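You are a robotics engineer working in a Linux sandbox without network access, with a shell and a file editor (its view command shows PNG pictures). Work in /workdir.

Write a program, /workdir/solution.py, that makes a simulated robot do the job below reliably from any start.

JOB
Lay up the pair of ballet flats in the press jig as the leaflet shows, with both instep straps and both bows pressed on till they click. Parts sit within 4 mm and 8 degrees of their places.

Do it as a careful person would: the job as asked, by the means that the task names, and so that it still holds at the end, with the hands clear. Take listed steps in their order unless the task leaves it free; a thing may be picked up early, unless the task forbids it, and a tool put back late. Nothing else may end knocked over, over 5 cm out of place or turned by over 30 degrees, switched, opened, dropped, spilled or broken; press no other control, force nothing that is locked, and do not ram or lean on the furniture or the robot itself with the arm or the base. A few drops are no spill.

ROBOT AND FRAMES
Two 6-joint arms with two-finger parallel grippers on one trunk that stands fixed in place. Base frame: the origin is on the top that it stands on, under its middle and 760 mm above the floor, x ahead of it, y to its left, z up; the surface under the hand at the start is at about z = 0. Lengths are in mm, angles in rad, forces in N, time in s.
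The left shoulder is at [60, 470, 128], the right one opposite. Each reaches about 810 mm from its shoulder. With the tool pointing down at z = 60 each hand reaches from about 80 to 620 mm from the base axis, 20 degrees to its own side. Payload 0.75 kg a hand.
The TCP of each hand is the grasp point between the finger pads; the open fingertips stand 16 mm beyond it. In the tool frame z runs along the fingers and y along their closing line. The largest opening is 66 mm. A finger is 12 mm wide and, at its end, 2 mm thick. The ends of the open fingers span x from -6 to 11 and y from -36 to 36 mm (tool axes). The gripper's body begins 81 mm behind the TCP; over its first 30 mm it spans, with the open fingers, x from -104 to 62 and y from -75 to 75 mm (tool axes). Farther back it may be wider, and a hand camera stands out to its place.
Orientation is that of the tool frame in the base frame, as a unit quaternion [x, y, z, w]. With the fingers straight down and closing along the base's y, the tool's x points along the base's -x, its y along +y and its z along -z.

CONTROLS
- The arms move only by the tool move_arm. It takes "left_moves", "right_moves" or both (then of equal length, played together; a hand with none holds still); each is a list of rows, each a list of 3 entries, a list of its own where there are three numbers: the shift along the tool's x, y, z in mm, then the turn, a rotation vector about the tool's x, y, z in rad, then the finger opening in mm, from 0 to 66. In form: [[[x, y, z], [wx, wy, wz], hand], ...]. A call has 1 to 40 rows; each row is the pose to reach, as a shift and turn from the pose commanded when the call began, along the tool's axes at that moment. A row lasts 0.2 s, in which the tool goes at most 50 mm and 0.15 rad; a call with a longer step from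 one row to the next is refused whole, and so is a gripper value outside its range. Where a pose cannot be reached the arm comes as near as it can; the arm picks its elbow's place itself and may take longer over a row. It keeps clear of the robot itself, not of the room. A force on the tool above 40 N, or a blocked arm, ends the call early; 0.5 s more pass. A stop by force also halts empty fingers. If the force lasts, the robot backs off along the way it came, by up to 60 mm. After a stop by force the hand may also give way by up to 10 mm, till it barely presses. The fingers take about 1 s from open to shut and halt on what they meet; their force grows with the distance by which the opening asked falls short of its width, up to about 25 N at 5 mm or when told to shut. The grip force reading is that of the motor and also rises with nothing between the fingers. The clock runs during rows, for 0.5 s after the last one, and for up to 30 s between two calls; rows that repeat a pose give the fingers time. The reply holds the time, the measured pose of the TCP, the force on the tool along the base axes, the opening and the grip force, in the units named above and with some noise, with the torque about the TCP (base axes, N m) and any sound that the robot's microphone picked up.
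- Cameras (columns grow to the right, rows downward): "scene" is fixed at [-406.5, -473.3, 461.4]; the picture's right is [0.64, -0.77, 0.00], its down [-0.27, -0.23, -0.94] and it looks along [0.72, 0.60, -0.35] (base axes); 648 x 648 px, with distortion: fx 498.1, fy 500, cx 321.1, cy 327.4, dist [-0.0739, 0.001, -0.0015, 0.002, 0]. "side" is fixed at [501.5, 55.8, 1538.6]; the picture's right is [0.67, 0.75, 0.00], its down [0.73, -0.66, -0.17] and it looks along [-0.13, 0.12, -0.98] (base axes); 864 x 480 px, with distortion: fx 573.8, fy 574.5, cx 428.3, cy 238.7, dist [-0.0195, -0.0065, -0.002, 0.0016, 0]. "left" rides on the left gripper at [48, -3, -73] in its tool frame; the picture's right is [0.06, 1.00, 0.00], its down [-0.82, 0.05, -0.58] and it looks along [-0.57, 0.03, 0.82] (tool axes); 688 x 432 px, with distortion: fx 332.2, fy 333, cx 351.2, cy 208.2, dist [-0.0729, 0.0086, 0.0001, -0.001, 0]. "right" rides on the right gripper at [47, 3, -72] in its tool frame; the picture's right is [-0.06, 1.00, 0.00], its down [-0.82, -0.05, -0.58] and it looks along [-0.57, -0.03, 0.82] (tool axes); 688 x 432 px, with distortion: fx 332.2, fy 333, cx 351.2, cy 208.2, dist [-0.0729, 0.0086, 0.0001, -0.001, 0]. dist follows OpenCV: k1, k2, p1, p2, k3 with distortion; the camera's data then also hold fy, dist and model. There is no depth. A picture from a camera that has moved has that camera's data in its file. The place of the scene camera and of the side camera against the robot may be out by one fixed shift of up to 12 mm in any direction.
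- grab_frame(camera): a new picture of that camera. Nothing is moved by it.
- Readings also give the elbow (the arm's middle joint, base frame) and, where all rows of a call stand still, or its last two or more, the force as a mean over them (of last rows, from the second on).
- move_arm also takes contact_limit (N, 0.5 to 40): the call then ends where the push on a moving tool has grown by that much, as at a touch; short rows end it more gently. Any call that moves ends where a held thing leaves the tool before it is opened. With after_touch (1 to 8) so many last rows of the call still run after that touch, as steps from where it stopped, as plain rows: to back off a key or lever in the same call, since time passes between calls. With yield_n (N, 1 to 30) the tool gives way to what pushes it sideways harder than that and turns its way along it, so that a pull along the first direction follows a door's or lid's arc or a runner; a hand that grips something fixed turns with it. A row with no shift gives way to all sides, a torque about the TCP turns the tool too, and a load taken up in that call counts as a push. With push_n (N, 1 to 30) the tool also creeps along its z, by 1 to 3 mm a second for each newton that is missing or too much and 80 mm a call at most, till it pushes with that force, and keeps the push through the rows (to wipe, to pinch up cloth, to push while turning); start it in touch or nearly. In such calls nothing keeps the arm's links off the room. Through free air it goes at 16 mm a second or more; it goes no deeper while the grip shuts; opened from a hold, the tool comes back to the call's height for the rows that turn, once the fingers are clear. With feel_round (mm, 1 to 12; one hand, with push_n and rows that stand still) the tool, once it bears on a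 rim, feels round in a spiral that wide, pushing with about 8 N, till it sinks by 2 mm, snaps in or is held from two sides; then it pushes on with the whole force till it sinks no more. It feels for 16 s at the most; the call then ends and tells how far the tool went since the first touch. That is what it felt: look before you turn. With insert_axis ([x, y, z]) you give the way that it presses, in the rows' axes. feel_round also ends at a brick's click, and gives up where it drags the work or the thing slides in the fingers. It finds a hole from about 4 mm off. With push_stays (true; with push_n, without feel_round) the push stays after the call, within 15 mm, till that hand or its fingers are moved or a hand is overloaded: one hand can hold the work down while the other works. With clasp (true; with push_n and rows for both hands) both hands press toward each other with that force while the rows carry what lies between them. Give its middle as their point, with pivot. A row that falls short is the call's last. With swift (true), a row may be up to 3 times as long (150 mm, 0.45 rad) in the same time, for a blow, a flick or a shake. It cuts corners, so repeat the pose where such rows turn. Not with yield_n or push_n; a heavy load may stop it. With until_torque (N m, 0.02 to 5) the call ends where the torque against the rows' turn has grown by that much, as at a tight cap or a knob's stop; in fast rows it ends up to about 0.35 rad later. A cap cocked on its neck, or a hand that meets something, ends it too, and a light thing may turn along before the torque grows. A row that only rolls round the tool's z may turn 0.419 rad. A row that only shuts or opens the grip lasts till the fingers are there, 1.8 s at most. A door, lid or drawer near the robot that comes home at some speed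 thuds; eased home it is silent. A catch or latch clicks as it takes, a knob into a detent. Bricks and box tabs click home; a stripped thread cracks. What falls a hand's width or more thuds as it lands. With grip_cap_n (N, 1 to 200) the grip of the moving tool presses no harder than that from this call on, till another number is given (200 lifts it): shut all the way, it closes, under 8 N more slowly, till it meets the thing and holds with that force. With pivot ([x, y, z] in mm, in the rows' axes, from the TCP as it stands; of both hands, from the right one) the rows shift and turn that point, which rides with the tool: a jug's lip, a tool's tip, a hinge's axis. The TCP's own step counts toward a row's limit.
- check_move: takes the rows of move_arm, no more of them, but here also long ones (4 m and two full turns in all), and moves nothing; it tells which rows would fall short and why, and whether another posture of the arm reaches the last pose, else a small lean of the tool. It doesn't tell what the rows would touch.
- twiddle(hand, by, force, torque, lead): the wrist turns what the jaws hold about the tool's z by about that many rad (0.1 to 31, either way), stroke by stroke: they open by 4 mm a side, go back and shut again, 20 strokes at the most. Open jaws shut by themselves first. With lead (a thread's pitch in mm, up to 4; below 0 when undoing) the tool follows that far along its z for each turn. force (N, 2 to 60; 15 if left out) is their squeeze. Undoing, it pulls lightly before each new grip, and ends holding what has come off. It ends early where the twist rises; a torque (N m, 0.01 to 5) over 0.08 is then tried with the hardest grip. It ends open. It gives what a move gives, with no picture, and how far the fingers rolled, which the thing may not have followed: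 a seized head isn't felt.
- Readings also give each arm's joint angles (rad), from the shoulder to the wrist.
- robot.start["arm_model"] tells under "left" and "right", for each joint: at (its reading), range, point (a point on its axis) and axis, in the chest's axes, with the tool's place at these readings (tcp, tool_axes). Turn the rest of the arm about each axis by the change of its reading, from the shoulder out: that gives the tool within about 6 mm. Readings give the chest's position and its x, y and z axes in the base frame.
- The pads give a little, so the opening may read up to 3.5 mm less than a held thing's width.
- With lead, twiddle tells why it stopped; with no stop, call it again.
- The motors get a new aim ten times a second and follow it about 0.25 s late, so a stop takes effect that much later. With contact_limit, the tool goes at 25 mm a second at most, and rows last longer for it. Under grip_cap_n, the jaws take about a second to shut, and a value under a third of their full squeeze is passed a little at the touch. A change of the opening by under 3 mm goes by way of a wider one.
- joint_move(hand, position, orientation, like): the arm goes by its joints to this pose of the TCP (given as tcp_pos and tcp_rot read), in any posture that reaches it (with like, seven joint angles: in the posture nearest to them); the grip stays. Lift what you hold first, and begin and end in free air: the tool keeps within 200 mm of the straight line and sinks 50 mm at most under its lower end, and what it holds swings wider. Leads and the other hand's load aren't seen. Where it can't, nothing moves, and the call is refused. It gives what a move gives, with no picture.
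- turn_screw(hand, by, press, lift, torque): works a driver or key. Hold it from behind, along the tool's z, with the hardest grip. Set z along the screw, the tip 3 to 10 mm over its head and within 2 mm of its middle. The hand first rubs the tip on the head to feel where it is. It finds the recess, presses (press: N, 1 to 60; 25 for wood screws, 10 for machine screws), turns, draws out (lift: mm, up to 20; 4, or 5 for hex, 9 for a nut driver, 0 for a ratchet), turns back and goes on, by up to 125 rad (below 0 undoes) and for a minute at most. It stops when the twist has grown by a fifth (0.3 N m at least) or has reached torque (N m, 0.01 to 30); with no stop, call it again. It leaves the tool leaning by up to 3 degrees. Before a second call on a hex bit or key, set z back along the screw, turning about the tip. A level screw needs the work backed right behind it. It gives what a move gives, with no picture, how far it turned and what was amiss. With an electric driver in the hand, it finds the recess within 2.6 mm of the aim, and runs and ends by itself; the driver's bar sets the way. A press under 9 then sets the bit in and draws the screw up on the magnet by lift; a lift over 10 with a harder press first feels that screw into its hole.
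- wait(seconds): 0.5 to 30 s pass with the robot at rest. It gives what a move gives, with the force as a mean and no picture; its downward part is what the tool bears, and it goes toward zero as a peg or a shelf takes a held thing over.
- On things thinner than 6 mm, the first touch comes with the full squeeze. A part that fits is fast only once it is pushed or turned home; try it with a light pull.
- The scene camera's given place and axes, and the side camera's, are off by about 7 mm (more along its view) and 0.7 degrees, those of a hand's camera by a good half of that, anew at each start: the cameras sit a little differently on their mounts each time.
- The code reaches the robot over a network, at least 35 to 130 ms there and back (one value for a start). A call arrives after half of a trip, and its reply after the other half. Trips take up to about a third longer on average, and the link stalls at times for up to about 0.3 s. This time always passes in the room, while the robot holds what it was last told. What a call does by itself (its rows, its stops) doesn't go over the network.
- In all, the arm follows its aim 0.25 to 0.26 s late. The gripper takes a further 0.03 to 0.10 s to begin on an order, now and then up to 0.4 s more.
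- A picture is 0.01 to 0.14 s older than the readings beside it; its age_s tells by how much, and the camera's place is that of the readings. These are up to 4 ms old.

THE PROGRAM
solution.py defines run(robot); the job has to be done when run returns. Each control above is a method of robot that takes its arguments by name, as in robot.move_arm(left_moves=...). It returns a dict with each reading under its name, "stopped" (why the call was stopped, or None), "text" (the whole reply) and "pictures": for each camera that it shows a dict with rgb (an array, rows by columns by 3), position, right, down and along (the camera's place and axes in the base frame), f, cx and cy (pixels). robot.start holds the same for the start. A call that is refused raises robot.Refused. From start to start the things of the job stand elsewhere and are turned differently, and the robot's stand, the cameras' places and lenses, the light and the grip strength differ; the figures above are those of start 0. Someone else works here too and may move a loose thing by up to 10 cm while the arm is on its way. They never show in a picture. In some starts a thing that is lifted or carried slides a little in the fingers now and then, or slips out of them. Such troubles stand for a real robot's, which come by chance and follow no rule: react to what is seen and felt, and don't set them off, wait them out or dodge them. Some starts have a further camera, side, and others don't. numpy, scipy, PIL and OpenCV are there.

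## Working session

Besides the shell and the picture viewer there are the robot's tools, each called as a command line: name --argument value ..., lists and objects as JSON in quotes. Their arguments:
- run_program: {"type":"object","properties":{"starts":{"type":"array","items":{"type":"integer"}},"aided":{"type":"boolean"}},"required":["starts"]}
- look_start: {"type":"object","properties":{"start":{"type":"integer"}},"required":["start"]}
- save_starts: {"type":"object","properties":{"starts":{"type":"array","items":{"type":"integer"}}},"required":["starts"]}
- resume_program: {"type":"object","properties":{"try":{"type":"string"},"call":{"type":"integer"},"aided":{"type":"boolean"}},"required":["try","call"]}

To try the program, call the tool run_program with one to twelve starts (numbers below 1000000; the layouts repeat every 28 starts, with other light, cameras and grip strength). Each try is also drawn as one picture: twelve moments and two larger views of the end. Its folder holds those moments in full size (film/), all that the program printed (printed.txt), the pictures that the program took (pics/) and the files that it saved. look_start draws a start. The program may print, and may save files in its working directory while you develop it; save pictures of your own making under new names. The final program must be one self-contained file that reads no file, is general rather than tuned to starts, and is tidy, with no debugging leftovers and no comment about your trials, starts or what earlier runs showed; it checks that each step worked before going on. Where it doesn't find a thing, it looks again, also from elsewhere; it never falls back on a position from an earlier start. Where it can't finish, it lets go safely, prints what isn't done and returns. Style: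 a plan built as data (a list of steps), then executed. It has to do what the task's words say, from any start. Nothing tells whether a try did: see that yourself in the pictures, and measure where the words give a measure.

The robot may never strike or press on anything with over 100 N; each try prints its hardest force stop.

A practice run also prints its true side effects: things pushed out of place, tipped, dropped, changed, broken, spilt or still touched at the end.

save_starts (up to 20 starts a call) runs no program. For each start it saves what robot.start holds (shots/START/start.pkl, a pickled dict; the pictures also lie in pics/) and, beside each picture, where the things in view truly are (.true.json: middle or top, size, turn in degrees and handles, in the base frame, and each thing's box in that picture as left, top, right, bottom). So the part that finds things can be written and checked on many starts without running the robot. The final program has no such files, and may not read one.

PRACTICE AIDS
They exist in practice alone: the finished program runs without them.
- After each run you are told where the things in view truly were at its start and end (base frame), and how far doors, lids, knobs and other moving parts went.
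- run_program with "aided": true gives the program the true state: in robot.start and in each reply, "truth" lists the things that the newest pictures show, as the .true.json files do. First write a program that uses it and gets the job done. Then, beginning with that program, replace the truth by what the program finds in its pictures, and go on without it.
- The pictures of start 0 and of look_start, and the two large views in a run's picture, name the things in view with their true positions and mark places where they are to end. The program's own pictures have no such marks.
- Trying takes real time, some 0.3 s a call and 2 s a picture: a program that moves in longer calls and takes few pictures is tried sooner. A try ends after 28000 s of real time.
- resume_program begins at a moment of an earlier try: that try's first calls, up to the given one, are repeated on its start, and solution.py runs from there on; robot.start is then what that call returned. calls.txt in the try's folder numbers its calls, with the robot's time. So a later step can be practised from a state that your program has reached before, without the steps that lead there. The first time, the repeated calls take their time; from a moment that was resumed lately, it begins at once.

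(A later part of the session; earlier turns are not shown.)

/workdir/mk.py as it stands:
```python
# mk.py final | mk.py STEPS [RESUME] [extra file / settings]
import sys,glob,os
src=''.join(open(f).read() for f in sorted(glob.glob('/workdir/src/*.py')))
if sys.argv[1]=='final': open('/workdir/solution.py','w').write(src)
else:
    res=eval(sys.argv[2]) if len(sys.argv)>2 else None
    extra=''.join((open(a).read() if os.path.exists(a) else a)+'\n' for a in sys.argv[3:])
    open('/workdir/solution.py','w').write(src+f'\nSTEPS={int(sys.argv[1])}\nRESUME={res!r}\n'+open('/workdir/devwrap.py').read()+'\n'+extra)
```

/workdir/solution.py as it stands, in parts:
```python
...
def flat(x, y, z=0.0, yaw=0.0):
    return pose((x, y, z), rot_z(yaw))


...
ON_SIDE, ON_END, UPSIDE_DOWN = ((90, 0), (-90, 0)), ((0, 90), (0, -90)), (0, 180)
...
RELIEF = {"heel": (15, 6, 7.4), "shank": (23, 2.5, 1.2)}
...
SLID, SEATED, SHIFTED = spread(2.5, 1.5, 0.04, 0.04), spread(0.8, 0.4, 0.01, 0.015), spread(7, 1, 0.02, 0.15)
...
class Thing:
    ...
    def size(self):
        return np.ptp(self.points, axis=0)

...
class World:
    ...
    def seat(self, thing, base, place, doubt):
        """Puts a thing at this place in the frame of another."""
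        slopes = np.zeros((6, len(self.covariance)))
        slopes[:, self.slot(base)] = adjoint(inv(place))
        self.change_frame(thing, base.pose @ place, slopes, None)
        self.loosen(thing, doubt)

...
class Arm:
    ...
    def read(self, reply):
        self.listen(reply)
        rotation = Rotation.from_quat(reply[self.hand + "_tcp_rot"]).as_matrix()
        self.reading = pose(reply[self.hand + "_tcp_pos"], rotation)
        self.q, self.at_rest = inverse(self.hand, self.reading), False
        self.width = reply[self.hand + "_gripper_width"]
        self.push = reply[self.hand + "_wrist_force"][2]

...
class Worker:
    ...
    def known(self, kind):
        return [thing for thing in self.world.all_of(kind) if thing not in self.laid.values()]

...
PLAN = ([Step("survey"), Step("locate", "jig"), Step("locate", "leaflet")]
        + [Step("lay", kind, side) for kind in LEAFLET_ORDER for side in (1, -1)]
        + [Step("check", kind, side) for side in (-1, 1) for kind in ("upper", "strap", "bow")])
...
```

```bash
cd /workdir && cat src/i_room.py src/k_grips.py src/z_plan.py devwrap.py
```

```text
# ---------------------------------------------------------------- room to move

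# Balls (x, y, z, radius) that enclose the gripper's body, and the finger on its +y side when shut.
BODY_BALLS = np.array([(0, 50, -102, 32), (0, -50, -102, 32), (0, 0, -105, 38), (44, 0, -88, 24), (-80, 0, -118, 34),
                       (-42, 0, -122, 34), (0, 0, -150, 42), (0, 0, -200, 45)], float)
FINGER_BALLS = np.array([(3, 0.5, 13, 3), (2, 1.5, 4, 6), (0, 4, -10, 10), (0, 8, -28, 15), (0, 12, -56, 24)], float)
TRUNK = (((0, 0, 0), (0, 0, 70), 56), ((0, 0, 70), (-60, 0, 700), 36))
BASE_DRUMS, BASE_BOX = ((112, 88), (60, 170)), np.array([(-200, -75, 0), (-60, 75, 85)])
EASEL_DEPTH, EASEL_HEIGHT = 175.0, 266.0
# From so far to either side of the jig on, the bench is other people's, and things may stand this high on it.
NEIGHBOURS = ((735, 70), (880, 270))


def box_distance(points, low, high):
    beyond = np.maximum(low - points, points - high)
    return np.linalg.norm(np.maximum(beyond, 0), axis=1) + np.minimum(beyond.max(1), 0)


def rod_distance(points, start, end, radius):
    start, along = np.asarray(start, float), np.subtract(end, start)
    share = np.clip((points - start) @ along / (along @ along), 0, 1)
    return np.linalg.norm(points - start - share[:, None] * along, axis=1) - radius


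def drum_distance(points, radius, height):
    return box_distance(np.c_[np.linalg.norm(points[:, :2], axis=1), points[:, 2]], -1e3, np.array([radius, height]))


def thing_distance(thing, points):
    local = carry(inv(thing.pose), points)
    if thing.kind == "leaflet":
        before = local @ [-np.cos(LEAFLET_LEAN), 0, np.sin(LEAFLET_LEAN)]
        return np.maximum(before, box_distance(local, np.array([0, -212, 0]), np.array([EASEL_DEPTH, 212, EASEL_HEIGHT])))
    return box_distance(local, thing.points.min(0), thing.points.max(0))


def ground(things, points):
    """The height of what lies under each of these points."""
    view = inv(pose([*points[:, :2].mean(0), 2000], TOOL_DOWN))
    pieces = [piece for thing in things if thing.kind != "leaflet" for piece in pieces_of(thing.meshes, view @ thing.pose)]
    rays = carry(view, points)
    return np.maximum(2000 - cast_rays(pieces, rays / rays[:, 2:])[0], 0)


def placed(T, balls):
    return np.c_[carry(T, balls[:, :3]), balls[:, 3]]


def finger_balls(opening):
    one = FINGER_BALLS + [0, opening / 2, 0, 0]
    return np.vstack([one, one * [1, -1, 1, 1]])


def load_balls(thing, T):
    """A thing's bounds as a grid of balls without size, for its pose T."""
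    low, high = thing.points.min(0), thing.points.max(0)
    grid = np.meshgrid(*[np.linspace(a, b, 2 + int((b - a) / 45)) for a, b in zip(low, high)], 0)
    return placed(T, np.stack(grid, -1).reshape(-1, 4))


def link_balls(hand, q):
    _, (_, _, elbow, wrist, _, _), _ = linkage(hand, q)
    return ring(np.linspace(elbow, wrist, 4, endpoint=False), 42)


def room_among(things, balls):
    """The least distance between balls and things, or the bench."""
    distances = [balls[:, 2]] + [thing_distance(thing, balls[:, :3]) for thing in things]
    return (np.min(distances, axis=0) - balls[:, 3]).min()


def base_distance(hand, points):
    """How far points are from the space round an arm's base out of which the robot keeps its hands."""
    local = points - shoulder(hand) * [1, 1, 0]
    return np.min([drum_distance(local, *drum) for drum in BASE_DRUMS] + [box_distance(local, *BASE_BOX)], axis=0)


def cell_distance(world, points):
    """How far points are from the trunk, the easel and the neighbours' parts of the bench."""
    distances = [rod_distance(points, *rod) for rod in TRUNK] + [thing_distance(easel, points) for easel in world.all_of("leaflet")]
    for jig in world.all_of("jig"):
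        across = np.c_[-np.abs(carry(inv(jig.pose), points)[:, 1]), points[:, 2]]
        distances += [box_distance(across, -1e4, np.array([-edge, height])) for edge, height in NEIGHBOURS]
    return np.min(distances, axis=0)


def room_for_arm(world, hand, q, extra):
    """The room that the cell leaves an arm at these joint readings, with further balls given in its tool's frame."""
    balls = np.vstack([BODY_BALLS, extra])
    true = np.vstack([placed(world.tool(hand, q), balls), link_balls(hand, q + world.errors[hand][:6])])
    return min((cell_distance(world, true[:, :3]) - true[:, 3]).min(),
               (base_distance(hand, carry(forward(hand, q), balls[:, :3])) - balls[:, 3]).min())


def clash(things, balls):
    """By how much balls, if they come from above, sink into things."""
    near = [thing for thing in things if (thing_distance(thing, balls[:, :3]) < balls[:, 3]).any()]
    rims = (balls[:, None, :3] + balls[:, None, 3:] * ring(circle(0.85, steps=6), -0.3)).reshape(-1, 3)
    return max((ground(near, rims) - rims[:, 2]).max(), 0) if near else 0.0


# ---------------------------------------------------------------- where parts go and how they are held

# For each kind: what it lies on, its place there for the left shoe, and the height below which no fingertip can go.
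Seat = collections.namedtuple("Seat", "base x y z stop")
SEATS = {
    "heel": Seat("jig", HEEL_X, NEST[1], 10.0, 15.5),
    "sole": Seat("jig", *NEST, 18.0, 18.0),
    "shank": Seat("sole", SHANK_X, -0.2, 3.2, 7.0),
    "cushion": Seat("sole", CUSHION_X, -0.4, 3.2, 7.0),
    "insole": Seat("sole", 0, 0, 7.0, 13.2),
    "gel": Seat("insole", GEL_X, 0, 0, 2.7),
    "upper": Seat("sole", 0, 0, 9.7, 14.0),
    "strap": Seat("upper", *LEDGES, LEDGE_TOP, 10.0),
    "bow": Seat("upper", *STUD, STUD_TOP, 22.0),
}
COVERS = {"sole": ("heel",), "insole": ("shank", "cushion"), "upper": ("sole", "insole", "gel")}
SNAPPING = ("strap", "bow")

# Where the fingertips go on a left part, how high they may be at most, the turn of their closing line from the part's
# y, the width that they meet, and by how much they open beyond it. The first grip of each kind is for laying it in; the
# others only serve to fetch it.
Grip = collections.namedtuple("Grip", "x y z top turn width gape", defaults=(12,))
GRIPS = {
    "heel": [Grip(7, 0, 1.8, 5.5, 0, 45.6), Grip(0, 0, 1.0, 5.5, np.pi / 2, 49.6)],
    "sole": [Grip(-25, 1.8, 2.6, 5.5, 0.03, 50.4), Grip(-62, 0, 2.6, 5.5, 0, 51.0), Grip(72, -2.2, 2.6, 5.5, -0.06, 59.0)],
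    "shank": [Grip(0, 0, -1.5, 1, 0, 11.4), Grip(0, 0, -2, 1, np.pi / 2, 54)],
    "cushion": [Grip(0, 0, -1.6, 2.5, 0, 33.6), Grip(0, 0, -2, 2.5, np.pi / 2, 41.9)],
    "insole": [Grip(-25, 1.8, -2.2, 1.5, 0.03, 43.1), Grip(-62, 0, -2.2, 1.5, 0, 44.3), Grip(66, -1.8, -2.2, 1.5, -0.05, 56.5)],
    "gel": [Grip(0, 0, 0.3, 4, 0, 23.1), Grip(0, 0, 0, 4, np.pi / 2, 28.9)],
    "upper": [Grip(-34, 1.3, 10.0, 22, 0.02, 42.2), Grip(-62, 0, 10.0, 28, 0, 44.3), Grip(66, -1.8, 2.0, 6, -0.05, 56.0)],
    "strap": [Grip(0, 0, 4.0, 12, 0, 54.8), Grip(0, 0, 22, 27, np.pi / 2, 11.8)],
    "bow": [Grip(0, 0, 1.5, 6, 0, 36.3), Grip(0, 0, 1.0, 6, np.pi / 2, 10.6)],
}
# A toppled part is turned up about the line between the fingers, which lies this high in it. It may be let go so many
# degrees short of upright, if it lay on an edge or upside down; a strap or a bow then only gets from its back to its edge.
Righting = collections.namedtuple("Righting", "axle short_from_edge short_from_back", defaults=(70, 80))
RIGHTING = {"heel": Righting(3.7), "sole": Righting(6.5, 38, 76), "shank": Righting(0.6), "cushion": Righting(1.9),
            "insole": Righting(1.2), "gel": Righting(2.8), "upper": Righting(10, 38, 76), "strap": Righting(6, 15, 105),
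            "bow": Righting(4.4, 15, 105)}
TILTS = np.radians([0, 8, -8, 16, -16, 26, -26])
FETCHING_TILTS = np.radians([0, 8, -8, 16, -16, 26, -26, 36, -36, 50, -42])
Hold = collections.namedtuple("Hold", "cost arm grip tool")


def place_of(kind, side):
    """Where a part belongs, in the frame of what it lies on."""
    seat = SEATS[kind]
    return flat(seat.x, seat.y * side, seat.z)


def toppled_grip(thing, grip):
    """What becomes of a grip when the part has toppled; a long one on its side is held by its upper wall."""
    if thing.topple in ON_SIDE and thing.kind in HANDED:
        wall = thing.points[np.abs(thing.points[:, 0] - grip.x) < 8]
        _, y, z = wall[wall[:, 2] > wall[:, 2].max() - 10].T
        return Grip(grip.x, thing.side * (y.min() + y.max()) / 2, z.max() - 10, z.max() - 6, 0, np.ptp(y), 16)
    x, y, z = carry(lie_of(thing.kind, thing.side, thing.topple), (grip.x, grip.y * thing.side, RIGHTING[thing.kind].axle))
    return grip._replace(x=x, y=y * thing.side, z=z - 4.2, top=z, turn=-grip.turn)


def grips_of(thing):
    grips, lengthwise = GRIPS[thing.kind], thing.topple in ON_SIDE and thing.kind not in HANDED
    return [toppled_grip(thing, grip) for grip in grips if (grip.turn > 1) == lengthwise] if thing.topple else grips


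def tool_on_part(thing, grip, flip, tilt):
    """The tool's pose in the part's frame."""
    return down(grip.x, grip.y * thing.side, grip.z + 5 * abs(np.sin(tilt)), grip.turn * thing.side + flip, tilt) @ pose(-FINGERTIP)


def neighbours(world, thing, T):
    return [other for other in world.things if other is not thing and not other.holder and gap(other.pose, T) < 330]


def free_grip(world, thing, grip, tool):
    """A grip and its tool, moved up as far as what lies under the fingertips makes needful; narrower, if that is a ledge."""
    T = thing.pose @ tool
    tips = [(x, y * (grip.width / 2 + out), 0) for out in (1.5, 4, 7.5) for x in (-4, 0, 4) for y in (1, -1)]
    tips = carry(T @ pose(FINGERTIP), tips)
    lifts = np.maximum(ground(neighbours(world, thing, T), tips) + 0.2 - tips[:, 2], 0).reshape(3, -1).max(1)
    grip = grip._replace(z=grip.z + lifts.max() * thing.pose[2, 2], gape=6.5 if lifts[2] < lifts[1] - 1 else grip.gape)
    return grip, inv(thing.pose) @ raised(T, lifts.max())


def distrust(arm, T):
    """The cost of a hold for being like those that have failed: along the same line, or even from the same side."""
    turns = [(hand, inv(failed) @ T) for hand, failed in arm.world.failed_holds if gap(failed, T) < 22]
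    return sum(3 + 3 * (hand == arm.hand and turn[0, 0] > 0.9) for hand, turn in turns if abs(turn[1, 1]) > 0.8)


def holds_of(arms, thing, grips, tilts):
    """The ways in which the arms could take hold of a thing where it lies, the cheapest first."""
    holds = []
    for wanted, flip, tilt in itertools.product(grips, (0, np.pi), tilts):
        grip, tool = free_grip(arms[0].world, thing, wanted, tool_on_part(thing, wanted, flip, tilt))
        T = thing.pose @ tool
        cost = 3 * (abs(tilt) + np.pi - lean(T)) + 12 * T[2, 1] ** 2 + 5 * max(grip.z - grip.top, 0)
        cost += min(grip.z - wanted.z, 3) ** 2 / 4 + 4 * (abs(grip.x) > 40)
        holds += [Hold(cost + distrust(arm, T) + pose_cost(arm, thing, T, grip.width + grip.gape), arm, grip, tool) for arm in arms]
    return sorted((hold for hold in holds if hold.cost < np.inf), key=lambda hold: hold.cost)


def pose_cost(arm, thing, T, opening, among_things=True):
    """How awkward a pose of the tool is: near the end of the arm's range, or close to other things."""
    world, hand = arm.world, arm.hand
    q, above = world.joints(hand, T), world.joints(hand, raised(T, 40))
    if not (arm.allows(q, 0.03) and arm.allows(above, 0.03)) or room_among([], placed(T, BODY_BALLS)) < 2:
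        return np.inf
    fingers = finger_balls(min(opening, WIDE_OPEN))
    room = min(room_for_arm(world, hand, posture, fingers) for posture in (q, above))
    if room < 4:
        return np.inf
    cost = (max(30 - room, 0) / 12) ** 2 + max(1.1 - q[2], 0) ** 2 * 6 + max(q[2] - 2.5, 0) * 2
    cost += max(abs(q[3]) - 1.2, 0) * 3 + max(0.7 - q[4], 0) * 6
    if among_things:
        near = neighbours(world, thing, T)
        cost += 1.5 * clash(near, placed(T, fingers[fingers[:, 2] < 10])) + 20 * clash(near, placed(T, BODY_BALLS + [0, 0, 0, 3]))
    return cost


def ways_to_lie(thing, hold):
    """How a held thing can be set down on a target, each with a cost; a toppled one as far turned up as can be."""
    if not thing.topple:
        return [(0, flat(0, 0, 0, turn)) for turn in ((0, np.pi) if thing.kind in SAME_TURNED_ROUND else (0,))]
    whole, ways = abs(sum(thing.topple)), []
    for short, way in itertools.product(np.arange(0, RIGHTING[thing.kind][whole // 90], 4), (1, -1)[:whole // 90]):
        lie = resting(thing.points, way * (short / whole - 1) * np.array(thing.topple))
        if room_among([], placed(lie @ hold.tool, BODY_BALLS)) > 2.5:
            ways.append((short / 3, lie))
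    return ways[:12:4] or [(whole / 3 + 5, np.eye(4))]


def come_to_rest(thing):
    """The thing as it will lie once it has rolled onto its nearest face."""
    part = thing.on_nearest_face()
    return Thing(part.kind, part.side, flat(*thing.middle[:2], 0, heading(part.pose)), part.topple)


def best_transfer(holds, thing, target, among_things=False):
    """The cheapest of these holds for bringing a thing to a target, and how the thing then lies on that."""
    options = []
    for hold in holds:
        for extra, lie in ways_to_lie(thing, hold):
            T = lie @ hold.tool
            cost = hold.cost + extra + pose_cost(hold.arm, thing, target @ T, hold.grip.width + hold.grip.gape, among_things)
            if cost < np.inf:
                options.append((hold._replace(cost=cost + 0.8 * (T[0, 0] > 0)), lie))
    return min(options, key=lambda option: option[0].cost, default=None)


def misfit(thing, T, target):
    """For a thing at T: how far its corners lie from their places in plan, and how high above them."""
    corners = load_balls(thing, T) - load_balls(thing, target)
    return np.linalg.norm(corners[:, :2], axis=1).max(), corners[:, 2].max()


def free_spots(arms, thing):
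    """Poses on the bench that these arms reach and where a thing has room, each with a cost; the cheapest first."""
    world, (x, y, yaw) = arms[0].world, np.mgrid[70:451:20, -600:601:20, -2:2.1:2 / 3].reshape(3, -1)
    half = max(thing.size[0] / 2 - 35, 0)
    line = (x + 1j * y + np.exp(1j * yaw) * np.linspace(-half, half, 5)[:, None]).ravel()
    points = np.c_[line.real, line.imag, np.full(len(line), 5.0)]
    distances = [thing_distance(other, points) for other in world.things if other is not thing]
    distances += [np.linalg.norm(points[:, :2] - around[:2], axis=1) - 70 for around in world.lost.values()]
    distances += [cell_distance(world, points)] + [base_distance(hand, points) - 20 for hand in HANDS]
    room = np.min(distances, axis=0).reshape(5, -1).min(0)
    reach = np.array([np.hypot(x - shoulder(arm.hand)[0], y - shoulder(arm.hand)[1]) for arm in arms])
    cost = np.maximum(90 - room, 0) / 10 + reach.max(0) / 100 + 0.1 * np.abs(yaw)
    fitting = np.flatnonzero((room > 44) & (reach.min(0) > 220) & (reach.max(0) < 570))
    return [(cost[k], flat(x[k], y[k], 0, yaw[k])) for k in fitting[np.argsort(cost[fitting])]]


def best_relay(holds, thing, layers):
    """One of these holds, and a pose on a free spot to which it brings a thing so that one of the layers reaches it."""
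< truncated lines 278-282 >
... spots[20::len(spots) // 20 + 1]:
            choice = best_transfer(own, thing, spot, True)
            if choice:
                options.append((cost + choice[0].cost, choice[0], spot @ choice[1]))
    return min(options, key=lambda option: option[0], default=(np.inf, None, None))[1:]


# ---------------------------------------------------------------- the plan

LEAFLET_ORDER = ("heel", "sole", "shank", "cushion", "insole", "gel", "upper", "strap", "bow")
PLAN = ([Step("survey"), Step("locate", "jig"), Step("locate", "leaflet")]
        + [Step("lay", kind, side) for kind in LEAFLET_ORDER for side in (1, -1)]
        + [Step("check", kind, side) for side in (-1, 1) for kind in ("upper", "strap", "bow")])
MOST_TRIES = 12


def told(step):
    return " ".join(filter(None, (step.action, {1: "left", -1: "right"}.get(step.side), step.kind)))


def carry_out(worker, plan):
    """Works through the steps, each with more slack for every new try, and returns those that are not done."""
    todo, tries = list(plan), collections.Counter()
    while todo and tries[todo[0]] < MOST_TRIES:
        step = todo[0]
        try:
            todo[:1] = getattr(worker, step.action)(step, slack=0.2 * tries[step])
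        except Exception as mishap:
            print(f"{told(step)}: {mishap}")
            worker.recover()
            tries[step] += 3 * isinstance(mishap, NotFound)
        tries[step] += 1
    return todo


def run(robot):
    worker = Worker(robot)
    left = carry_out(worker, PLAN) + carry_out(worker, [Step("withdraw")])
    print("Not done: " + "; ".join(map(told, left)) if left else "Both shoes are laid up.")


# ================= dev only
import pickle, time, os, sys, traceback
np.set_printoptions(precision=2, suppress=True, linewidth=220)
NAMES = {'low heel': 'heel', 'steel shank': 'shank', 'forefoot cushion': 'cushion', 'gel heel pad': 'gel', 'instep strap': 'strap', 'white bow': 'bow'}
class Spy:
    def __init__(s, robot):
        s.robot, s.start, s.Refused, s.log, s.n, s.truth, s.sight, s.npic = robot, robot.start, robot.Refused, [], 0, None, None, 0
        s.worker, s.step, s.dropped = None, None, {}
        s.dice = np.random.default_rng(int(abs(robot.start['left_tcp_pos'][0] * 1000 + robot.start['right_tcp_pos'][1] * 10)) + globals().get('SEED', 0))
    def __getattr__(s, name):
        if name.startswith('__'): raise AttributeError(name)
        def call(**kw):
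            s.flush()
            s.n += 1
            try: r = getattr(s.robot, name)(**kw)
            except s.Refused as e:
                s.log.append((name, kw, str(e))); print('   REFUSED', s.n, name, e); raise
            if r.get('truth'): s.truth = r['truth']
            if name == 'grab_frame' and 'heard' in r['text']: print('   !! heard in picture', s.n)
            c = dict(r)
            if name == 'grab_frame':
                s.npic += 1
                c['pictures'] = {k: dict(v, rgb=cv2.imencode('.jpg', v['rgb'][..., ::-1], [1, 97, cv2.IMWRITE_JPEG_SAMPLING_FACTOR, cv2.IMWRITE_JPEG_SAMPLING_FACTOR_444])[1]) for k, v in r['pictures'].items()}
            else:
                extra = [l for l in r['text'].split('\n') if not l.startswith(('left_', 'right_', 'chest', 'clock', 'left joints', 'right joints', 'truth', 'stops so far'))]
                if extra or r['stopped']: print('   !!', s.n, name, extra or r['stopped'])
            s.log.append((name, kw, c))
            return r
        return call
    def flush(s):
        if s.sight is not None:
            S, n, tag = s.sight; s.sight = None
            print(f'   pic{n} c{s.n} {tag} ' + ' '.join(f"{t.kind}{'*' if t is S.load else ''}:{f.quality:.2f}/{f.count}/{f.surprise:.0f}/{f.jump:.0f}" for t, f in S.fits.items()))
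            if DRAW: RECORDS.append(record(S, n, tag, s))
            if DRAW: cv2.imwrite(f'o{n:03d}.jpg', overlay_of(S, f'{n} {tag}'), [1, 90])
RECORDS = []
def record(S, n, tag, spy):
    items = []
    for t in S.things:
        if S.share_shown(t) > 0.02:
            f = S.fits.get(t); items.append(dict(kind=t.kind, side=t.side, topple=t.topple, T=S.expected(t), q=f.quality if f else 0, n=f.count if f else 0, held=bool(t.holder), sur=getattr(f, 'surprise', 99), covered=t.covered))
    return dict(n=n, call=spy.n, tag=tag, cast=S.cast, mount=S.world.mounts[S.hand], opening=S.opening, items=items, camera=S.camera)
def overlay_of(S, txt):
    im = np.ascontiguousarray(np.clip(S.picture.rgb[..., ::-1], 0, 255).astype(np.uint8))
    for t, f in S.fits.items():
        if f.count:
            for u in S.picture.pixels(carry(f.pose, f.marks.points))[::2]:
                cv2.circle(im, (int(u[0] * 8), int(u[1] * 8)), 5, (0, 255, 255) if t is S.load else (0, 255, 0), -1, cv2.LINE_AA, 3)
    im = cv2.rotate(im, cv2.ROTATE_180); cv2.putText(im, txt, (5, 20), 0, 0.6, (0, 255, 255), 2); return im
DRAW = True
VERBOSE = True
_look, _send, _open = Worker.look, Arm.send, Arm.set_opening
def look(self, arm, *a, **k):
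    S = _look(self, arm, *a, **k); S.load = arm.load; S.cast = self.casts[arm.hand]; S.opening = arm.width; self.robot.sight = (S, self.robot.npic, sys._getframe(1).f_code.co_name + '<' + sys._getframe(2).f_code.co_name); return S
def send(self, q):
    try: _send(self, q)
    finally:
        if VERBOSE and sys._getframe(1).f_code.co_name in ('lower', 'rise'):
            T = self.tool; want = self.world.tool(self.hand, q)
            print(f'     c{self.robot.n} {self.hand[0]} {sys._getframe(1).f_code.co_name:6s} tip', carry(T, FINGERTIP).round(1), 'off', (T[:3, 3] - want[:3, 3]).round(1), 'dq', ((self.q - q) * 1000).round().astype(int), f'F{self.push:.0f} w{self.width:.1f}')
def opening(self, w):
    T0 = self.tool; _open(self, w)
    if VERBOSE: print(f'     c{self.robot.n} open {w:.0f} -> {self.width:.1f} moved', (self.tool[:3, 3] - T0[:3, 3]).round(1), f'F{self.push:.0f}')
_lose = World.lose
def lose(self, thing, around): print('   LOST', thing.kind, np.round(around)); _lose(self, thing, around)
def tell(t): return f'{t.kind}{t.side:+d} top{t.topple} {carry(t.pose, (0, 0, t.size[2] / 2)).round(1)} yaw {np.degrees(heading(t.pose)):.0f} lean {np.degrees(lean(t.pose)):.0f} q{t.quality:.2f}'
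def truth_near(w, kind, p):
    c = [e for k, e in true_things(w.robot.truth) if k == kind]
    if not c or p is None: return ''
    e = min(c, key=lambda e: np.hypot(*(np.array(e['centre'][:2]) - p[:2])))
    return f"TRUE {e['centre']} {e['yaw'] + 90} tilt {e['tilt']}"
_search = Worker.search
def search(self, kind, side):
    n = self.robot.npic; had = list(self.known(kind)); t0 = time.process_time()
    try: return _search(self, kind, side)
    finally:
        self.robot.flush(); new = [t for t in self.known(kind) if t not in had]
        print('   SEARCH', kind, self.robot.npic - n, f'views cpu {time.process_time() - t0:.0f}:', *map(tell, new), truth_near(self, kind, new[0].pose[:3, 3] if new else self.world.lost.get(kind)))
_strays = strays
def strays(sights, kind, side, within):
    out = _strays(sights, kind, side, within)
    if out: print('     strays', len(sights), *[tell(t) + ';' for t in out[:4]])
    return out
_relay = Worker.relay
def relay(self, thing, target): print('   RELAY', tell(thing)); _relay(self, thing, target)
_pick = Worker.pick
def pick(self, thing, hold):
    print('     hold', hold.arm.hand, f'cost {hold.cost:.1f}', np.round(hold.grip, 1).tolist(), 'lean %.0f' % np.degrees(np.pi - lean(thing.pose @ hold.tool)))
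    w = self; d = w.robot.dice; hold.arm.doom = None
    if d.random() < (DROPS.get(thing.kind, 0) if isinstance(DROPS, dict) else DROPS) and getattr(w.robot, 'dropped', {}).get(w.robot.step, 0) < DROPS_A_STEP: hold.arm.doom = d.choice(DROP_AT)
    _pick(self, thing, hold)
World.lose, Worker.search, Worker.relay, Worker.pick = lose, search, relay, pick
DROPS, DROPS_A_STEP, DROP_AT = 0, 1, ['lift', 'lift', 'way', 'way', 'over']
def drop(arm, how):
    d = arm.robot.dice; arm.doom = None
    arm.robot.dropped = dict(getattr(arm.robot, 'dropped', {})); arm.robot.dropped[arm.robot.step] = arm.robot.dropped.get(arm.robot.step, 0) + 1
    T = arm.tool @ pose(FINGERTIP) @ pose(rotation=rot_y(d.normal() * (0.25 if arm.load.size[0] < 100 else 0.06))) @ pose(-FINGERTIP)
    q = arm.within_reach(T)
    if q is not None: _send(arm, q)
    print('   DROP', arm.load.kind, how, carry(arm.tool, FINGERTIP).round())
    _open(arm, arm.width + 6); _open(arm, 0)
    raise Mishap('dropped on purpose')
_rise, _travel, _line_up = Arm.rise, Arm.travel, Worker.line_up
def rise(self, by):
    _rise(self, by)
    if self.load and getattr(self, 'doom', None) == 'lift': drop(self, 'lift')
def travel(self, goal):
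    if self.load and getattr(self, 'doom', None) == 'way':
        T0, T1 = self.tool, self.world.tool(self.hand, goal); u = self.robot.dice.uniform(0.2, 1)
        T = self.world.tool(self.hand, self.q + u * (goal - self.q)); self.doom = None
        self.go_near(raised(T, max(0, 85 - T[2, 3]))); drop(self, 'way')
    _travel(self, goal)
def line_up(self, arm, aim, from_afar):
    _line_up(self, arm, aim, from_afar)
    if getattr(arm, 'doom', None) == 'over': drop(arm, 'over')
Arm.rise, Arm.travel, Worker.line_up = rise, travel, line_up
_appr = Arm.approach
def approach(self, T, *a, **k):
    _appr(self, T, *a, **k)
    if VERBOSE: print(f'     c{self.robot.n} approach off', (self.tool[:3, 3] - T[:3, 3]).round(1), 'yaw %.1f' % (1000 * wrap(heading(self.tool) - heading(T))), 'trim', (self.trims[self.backwards, JOINTS] * 1000).round().astype(int), f'F{self.push:.0f}')
_sits = Worker.sits
def sits(self, thing, aim, slack, arm=None):
    n = self.robot.npic; r = _sits(self, thing, aim, slack, arm); self.robot.flush()
    print('   sits', thing.kind, r, self.robot.npic - n, '%.1f %.1f' % misfit(thing, thing.pose, aim.turned_to(thing).target), truth_near(self, thing.kind, thing.pose[:3, 3])); return r
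Worker.sits = sits
Worker.look, Arm.send, Arm.set_opening, Arm.approach = look, send, opening, approach
def true_things(truth):
    out = []
    for t in truth or []:
        n = t['name']; k = NAMES.get(n) or n.split()[-1]
        out.append((k, t))
    return out
def show_truth(w, kind, side):
    t = w.laid.get((kind, side))
    if t is None or not w.robot.truth: return
    c = [e for k, e in true_things(w.robot.truth) if k == kind]
    if c:
        e = min(c, key=lambda e: np.hypot(*(np.array(e['centre'][:2]) - t.pose[:2, 3])))
        print('   TRUE', kind, e['centre'], 'yaw', e['yaw'], 'tilt', e.get('tilt'), e.get('foot_top_z'), 'est', t.pose[:3, 3].round(1), '%.1f %.1f' % (np.degrees(heading(t.pose)), np.degrees(lean(t.pose))))
def dump(w):
    spy = w.robot
    w.robot = None
    for a in w.arms.values(): a.robot = None
    b = {'worker': {k: v for k, v in w.__dict__.items() if k not in ('world', 'arms', 'laid')},
         'world': {k: v for k, v in w.world.__dict__.items() if k != 'things'}, 'things': [t.__dict__ for t in w.world.things],
         'laid': {k: w.world.things.index(t) for k, t in w.laid.items() if t in w.world.things},
         'arms': {h: {k: v for k, v in a.__dict__.items() if k not in ('world', 'load', 'hold')} for h, a in w.arms.items()}, 'n': spy.n, 'npic': spy.npic}
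    b = pickle.dumps(b)
    w.robot = spy
    for a in w.arms.values(): a.robot = spy
    return b
def restore(w, b):
    b = pickle.loads(b); spy = w.robot
    w.__dict__.update(b['worker']); w.world.__dict__.update(b['world']); w.world.things = []
    for d in b['things']:
        t = Thing(d['kind'], d['side'], d['pose']); t.__dict__.update(d); w.world.things.append(t)
    w.laid = {k: w.world.things[i] for k, i in b['laid'].items()}
    for h, a in w.arms.items(): a.__dict__.update(b['arms'][h]); a.robot = spy
    if not hasattr(w, 'v2'):
        for t in w.world.things:
            if t.kind == 'tray' and t.pose[1, 3] < 0 and abs(heading(t.pose)) < 1.5:
                _, sl = w.world.slot(t), np.zeros((6, len(w.world.covariance))); sl[:, w.world.slot(t)] = adjoint(flat(0, 0, 0, np.pi)); w.world.change_frame(t, t.pose @ flat(0, 0, 0, np.pi), sl, None)
    w.robot = spy; spy.n, spy.npic = b['n'], b['npic']
SNAPS = {}
T0 = time.time()
def wrap_step(name):
    inner = getattr(Worker, name)
    def outer(w, step, slack):
        spy = w.robot; spy.flush()
        key = (step.kind, step.side) if name == 'lay' else tuple(step)
        if key not in SNAPS and name != 'survey': SNAPS[key] = dump(w)
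        if spy.step != key: print(f"STEP {step.kind if name == 'lay' else name + ':' + step.kind} {step.side} call {spy.n} real {time.time() - T0:.0f} cpu {time.process_time():.0f}")
        spy.step = key
        out = inner(w, step, slack); spy.flush()
        if name == 'survey': print('STOCK', *[f'{t.kind}({t.pose[0,3]:.0f},{t.pose[1,3]:.0f})q{t.quality:.2f}' for t in w.world.things])
        if name == 'lay' and step not in out: show_truth(w, step.kind, step.side)
        if out and out != [step]: print('   THEN', '; '.join(map(told, out)))
        return out
    setattr(Worker, name, outer)
for name in ('survey', 'locate', 'lay', 'check', 'withdraw'): wrap_step(name)
def run(robot):
    global RESUME
    spy = Spy(robot)
    if isinstance(RESUME, dict): RESUME = RESUME[int(re.search(r'start(\d+)', os.getcwd())[1])]
    if RESUME: spy.start = pickle.load(open(f'/workdir/runs/{RESUME[0]}/calls.pkl', 'rb'))['start']
    w = Worker(spy); w.v2 = True; plan = PLAN if STEPS >= 18 else PLAN[:STEPS + 3]
    try:
        if RESUME:
            restore(w, pickle.load(open(f'/workdir/runs/{RESUME[0]}/snaps.pkl', 'rb'))[RESUME[1]])
            plan = plan[PLAN.index(Step(*(('lay',) + RESUME[1])[-3:])):]
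            spy.log = [None] * spy.n
            if len(RESUME) > 2:
                for a in w.arms.values(): a.read(robot.start); a.parked = False
                if RESUME[2]: w.world.lose(w.find(*RESUME[1]), np.array(RESUME[2], float))
                w.recover(); w.world.clicked = False
                plan = plan[:RESUME[3]] if len(RESUME) > 3 else plan
        if 'experiment' in globals():
            if not RESUME: carry_out(w, PLAN[:3])
            plan = experiment(w) or []
        left = carry_out(w, plan) + carry_out(w, [Step('withdraw')])
        if left: print('NOT DONE', '; '.join(map(told, left)))
        print(f'END call {spy.n} real {time.time() - T0:.0f} cpu {time.process_time():.0f}')
    except Exception:
        print(traceback.format_exc())
    finally:
        spy.flush()
        pickle.dump(SNAPS, open('snaps.pkl', 'wb')); pickle.dump(RECORDS, open('records.pkl', 'wb'))
        pickle.dump(dict(start=dict(spy.start, pictures={h: dict(spy.start['pictures'][h], rgb=None) for h in HANDS}), log=spy.log), open('calls.pkl', 'wb'))
_print = print
_out = open('log.txt', 'w', buffering=1)
def print(*a, **k):
    _print(*a, **k, file=_out)
    e = sys.exc_info()[1]
    if e is not None and not isinstance(e, Mishap) and sys._getframe(1).f_code.co_name == 'carry_out': _print(traceback.format_exc(), file=_out)
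```

```bash
cd /workdir && for r in 029 030 032 033 034 035; do echo $r; grep -h STOCK runs/${r}_start*/log.txt 2>/dev/null | grep -o "shank([^)]*)q[0-9.]*" | sed 's/.*q//' | tr '\n' ' '; echo; done; cat src/j_arm.py
```

```text
029
0.96 0.89 0.95 0.90 0.98 0.90 0.92 0.94 0.94 0.95 0.95 0.87 0.90 0.90 0.96 0.00 
030
0.83 0.00 0.96 0.00 0.94 0.95 0.93 0.88 0.89 0.96 0.93 0.00 0.96 0.96 0.92 0.00 0.97 0.95 0.97 0.96 
032

033

034
0.96 0.89 0.96 0.98 0.92 0.90 0.96 0.88 0.95 0.93 0.92 0.96 
035
0.00 0.90 0.94 0.98 0.92 0.95 0.96 0.00 0.95 0.89 0.88 0.96 


# ---------------------------------------------------------------- moving an arm

FINGERTIP = np.array([3.0, 0.0, 15.7])
WIDE_OPEN = 66.0
JOINTS = np.arange(6)
# By how much each joint comes to rest beyond its order when it has turned forwards (first row) or backwards, and by
# how much more the shoulder does so for each mm that the arm reaches out.
JOINT_LAG = np.array([[-1, -4, 1, -3, -6, -2.7], [1.3, -1, 15.6, 3.7, 4, 2.8]]) / 1e3
SHOULDER_LAG = np.outer([20.5, 72], JOINTS == 1) / 1e6
RUN_UP = np.array([0.012, 0.016, 0.018, 0.022, 0.016, 0.024])


class Mishap(Exception):
    """A step did not go as it should, and may be tried again."""


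class Refusal(Mishap):
    """The robot has refused a move."""


class NotFound(Mishap):
    """A thing has been sought all over the bench in vain."""


def down(x, y, z, yaw=0.0, tilt=0.0):
    """A pose with the fingers downwards; the camera looks towards the yaw, and the tilt swings the tips that way."""
    return pose((x, y, z), rot_z(yaw) @ rot_y(-tilt) @ TOOL_DOWN)


def raised(T, by):
    return pose(T[:3, 3] + [0, 0, by], T[:3, :3])


def drawn_back(T, by):
    """A pose of the tool moved up, as steeply as can be while the fingers slide along what lies between them."""
    return pose(T[:3, 3] + by * unit([0, 0, 1] - T[2, 1] * T[:3, 1]), T[:3, :3])


class Arm:
    """One arm. Its joints stick and lag, so exact poses are always approached the same way, from above."""

    def __init__(self, robot, world, hand):
        self.robot, self.world, self.hand = robot, world, hand
        self.load, self.hold, self.held_width = None, None, 0.0
        self.parked, self.at_rest, self.refused = False, False, []
        self.backwards, self.trims = np.zeros(6, int), np.zeros((2, 6))
        self.read(robot.start)
        self.given_mount = inv(self.reading) @ given_pose(robot.start["pictures"][hand])

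    def listen(self, reply):
        heard = " ".join(line for line in reply["text"].lower().splitlines() if line.startswith("heard"))
        for word in re.findall(r"snap|click|pop", heard):
            self.world.clicked = word != "pop"
            self.world.popped |= word == "pop"
        return reply

    def read(self, reply):
        self.listen(reply)
        rotation = Rotation.from_quat(reply[self.hand + "_tcp_rot"]).as_matrix()
        self.reading = pose(reply[self.hand + "_tcp_pos"], rotation)
        self.q, self.at_rest = inverse(self.hand, self.reading), False
        self.width = reply[self.hand + "_gripper_width"]
        self.push = reply[self.hand + "_wrist_force"][2]

    def picture(self):
        """A picture that belongs to the last readings."""
        if not self.at_rest:
            self.wait(0.5)
        return self.listen(self.robot.grab_frame(camera=self.hand))["pictures"][self.hand]

    def wait(self, seconds):
        self.read(self.robot.wait(seconds=seconds))
        self.at_rest = True

    @property
    def tool(self):
        return self.world.tool(self.hand, self.q)

    @property
    def holds_load(self):
        return self.width > self.held_width - 4

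    def joints(self, T):
        q = self.world.joints(self.hand, T)
        if joint_room(q) < -0.02:
            raise Mishap(f"a pose is out of the {self.hand} arm's reach")
        return q

    def set_opening(self, opening):
        row = [[0, 0, 0], [0, 0, 0], float(np.clip(opening, 0, WIDE_OPEN))]
        self.read(self.robot.move_arm(**{self.hand + "_moves": [row]}))

    def order(self, q):
        T = forward(self.hand, q)
        try:
            reply = self.robot.joint_move(hand=self.hand, position=T[:3, 3].tolist(), like=np.insert(q, 2, 0).tolist(),
                                          orientation=Rotation.from_matrix(T[:3, :3]).as_quat().tolist())
        except self.robot.Refused as refusal:
            self.refused.append(q)
            raise Refusal(f"a move was refused ({refusal})") from None
        self.read(reply)
        self.parked, self.refused = False, [other for other in self.refused if np.abs(q - other).max() > 0.08]
        if reply["stopped"]:
            self.refused += [q] * ("force" in reply["stopped"])
            raise Mishap(f"a move was stopped ({reply['stopped']})")

    def lags(self, q):
        reach = np.linalg.norm(forward(self.hand, q)[:2, 3] - shoulder(self.hand)[:2])
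        return JOINT_LAG + SHOULDER_LAG * reach + self.trims

    def send(self, goal):
        """Orders the joints so that they come to rest at these readings."""
        self.backwards = np.where(np.abs(goal - self.q) > 0.004, goal < self.q, self.backwards)
        self.order(goal - self.lags(goal)[self.backwards, JOINTS])

    def swing(self, goal):
        """Sends the joints on a long way; in stages, if that is refused as one move."""
        try:
            self.send(goal)
        except Refusal:
            for q in np.linspace(self.q, goal, 5)[1:]:
                self.send(q)

    def allows(self, q, margin=0.0):
        """Whether a posture is within the joints' ranges and unlike any that has been refused."""
        return joint_room(q) > margin and all(np.abs(q - other).max() > 0.08 for other in self.refused)

    def within_reach(self, T, radius=None):
        """The joint readings for a pose in free air, drawn towards the middle of the arm's range as far as need be."""
        out = T[:2, 3] - shoulder(self.hand)[:2]
        distance = np.linalg.norm(out)
        for r in np.linspace(min(distance, radius or distance), 300, 40):
            q = self.world.joints(self.hand, pose([*(T[:2, 3] + out * (r / distance - 1)), T[2, 3]], T[:3, :3]))
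            if q is not None:
                q[5] = np.clip(q[5], JOINT_LOW[5] + 0.01, JOINT_HIGH[5] - 0.01)
                if self.allows(q) and room_for_arm(self.world, self.hand, q, finger_balls(self.width)) > 0:
                    return q
        return None

    def rooms(self, postures):
        """How far the arm and its load are from everything else in each of these postures."""
        balls = finger_balls(self.width)
        if self.load:
            balls = np.vstack([balls, load_balls(self.load, self.load.pose)])
        things = [thing for thing in self.world.things if not thing.holder]
        return np.array([min(room_for_arm(self.world, self.hand, q, balls) + 10,
                             room_among(things, placed(self.world.tool(self.hand, q), np.vstack([balls, BODY_BALLS]))))
                         for q in postures])

    def with_headroom(self, T):
        """A pose drawn back as far as the wide open fingers need to clear what stands round."""
        things = [thing for thing in self.world.things if not thing.holder]
        return drawn_back(T, clash(things, placed(T, finger_balls(WIDE_OPEN) + [0, 0, 0, 3])))

    def way_is_clear(self, start, end, margin):
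        """Whether a move by the joints keeps this far from everything, or at least gains room towards its middle."""
        room = self.rooms(np.linspace(start, end, 2 + int(np.abs(end - start).max() / 0.06)))
        ramp = np.arange(len(room)) * margin / 5 - 3
        return (room >= np.minimum(margin, np.minimum(room[0] + ramp, room[-1] + ramp[::-1]))).all()

    def ways_to(self, goal):
        """Rows of postures that lead to a goal, ever higher up and nearer to the arm's base."""
        yield [goal]
        ends = [self.world.tool(self.hand, q) for q in (self.q, goal)]
        above = [self.within_reach(raised(T, max(100 - T[2, 3], 0))) for T in ends]
        for height, radius in ((100, None), (130, None), (170, None), (150, 380), (230, 380), (300, 300), (340, 240)):
            first, last = (self.within_reach(raised(T, max(height - T[2, 3], 0)), radius) for T in ends)
            for way in ([last], [first], [first, last], [above[0], first, last, above[1]]):
                if all(q is not None for q in way):
                    yield way + [goal]

    def travel(self, goal):
        """Goes to these joint readings by the lowest way that is clear."""
        for margin in (22.0, 8.0):
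            for way in self.ways_to(goal):
                if all(self.way_is_clear(a, b, margin) for a, b in zip([self.q] + way, way)):
                    for q in way:
                        self.swing(q)
                    return
        raise Mishap(f"the {self.hand} arm finds no clear way")

    def go_near(self, T):
        """Goes to a pose in free air, or as near to it as reach and room allow."""
        for lift in range(0, 150, 10):
            goal = self.within_reach(raised(T, lift))
            if goal is not None and self.rooms([goal])[0] > 9:
                with contextlib.suppress(Refusal):
                    return self.travel(goal)
        raise Mishap(f"a pose is out of the {self.hand} arm's reach")

    def approach(self, T, from_afar=False):
        """Comes down to a pose with a short run-up in every joint, and learns by how much the joints lag there."""
        q = self.joints(T)
        back = np.linalg.solve(jacobian(self.hand, q), np.r_[T[2, :3], 0, 0, 0]) * 20
        back = np.where(back > 0.003, 1, -1) * np.clip(np.abs(back), RUN_UP, 0.15)
        if from_afar:
            self.trims *= 0.5
        (self.travel if from_afar else self.send)(q + back)
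        self.send(q)
        self.wait(0.8)
        if self.push > 11:
            self.refused.append(q)
            raise Mishap(f"the {self.hand} hand touches something")
        self.trims[self.backwards, JOINTS] += 0.7 * (self.q - q)
        self.trims = np.clip(self.trims, -0.02, 0.02)

    def lower(self, T):
        self.send(self.joints(T))

    def rise(self, by):
        """Draws back upwards; first the joints take up their slack, so that all of them set off together."""
        goal = self.within_reach(drawn_back(self.tool, by))
        if goal is None:
            raise Mishap(f"the {self.hand} arm cannot rise")
        forwards, backwards = self.lags(self.q)
        share = 0.5 - np.clip((goal - self.q) / 0.02, -0.42, 0.42)
        self.order(self.q - forwards - share * (backwards - forwards))
        self.send(goal)

    def park(self):
        if not self.parked:
            self.go_near(down(260, 470 * SIDE[self.hand], 300))
            self.parked = True
```

```bash
cd /workdir && cat > x4.py <<'E'
def experiment(w):
    for kind in ('heel', 'shank'):
        for t in w.known(kind):
            w.world.seat(t, t, flat(0, 0, RELIEF[t.kind][2] - t.size[2], np.pi), SEATED); t.topple = UPSIDE_DOWN
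    return PLAN[3:9]
E
python3 mk.py 18 None x4.py "MOST_TRIES=8" && python3 -c "import ast;ast.parse(open('solution.py').read())"
```

```text
(no output)
```

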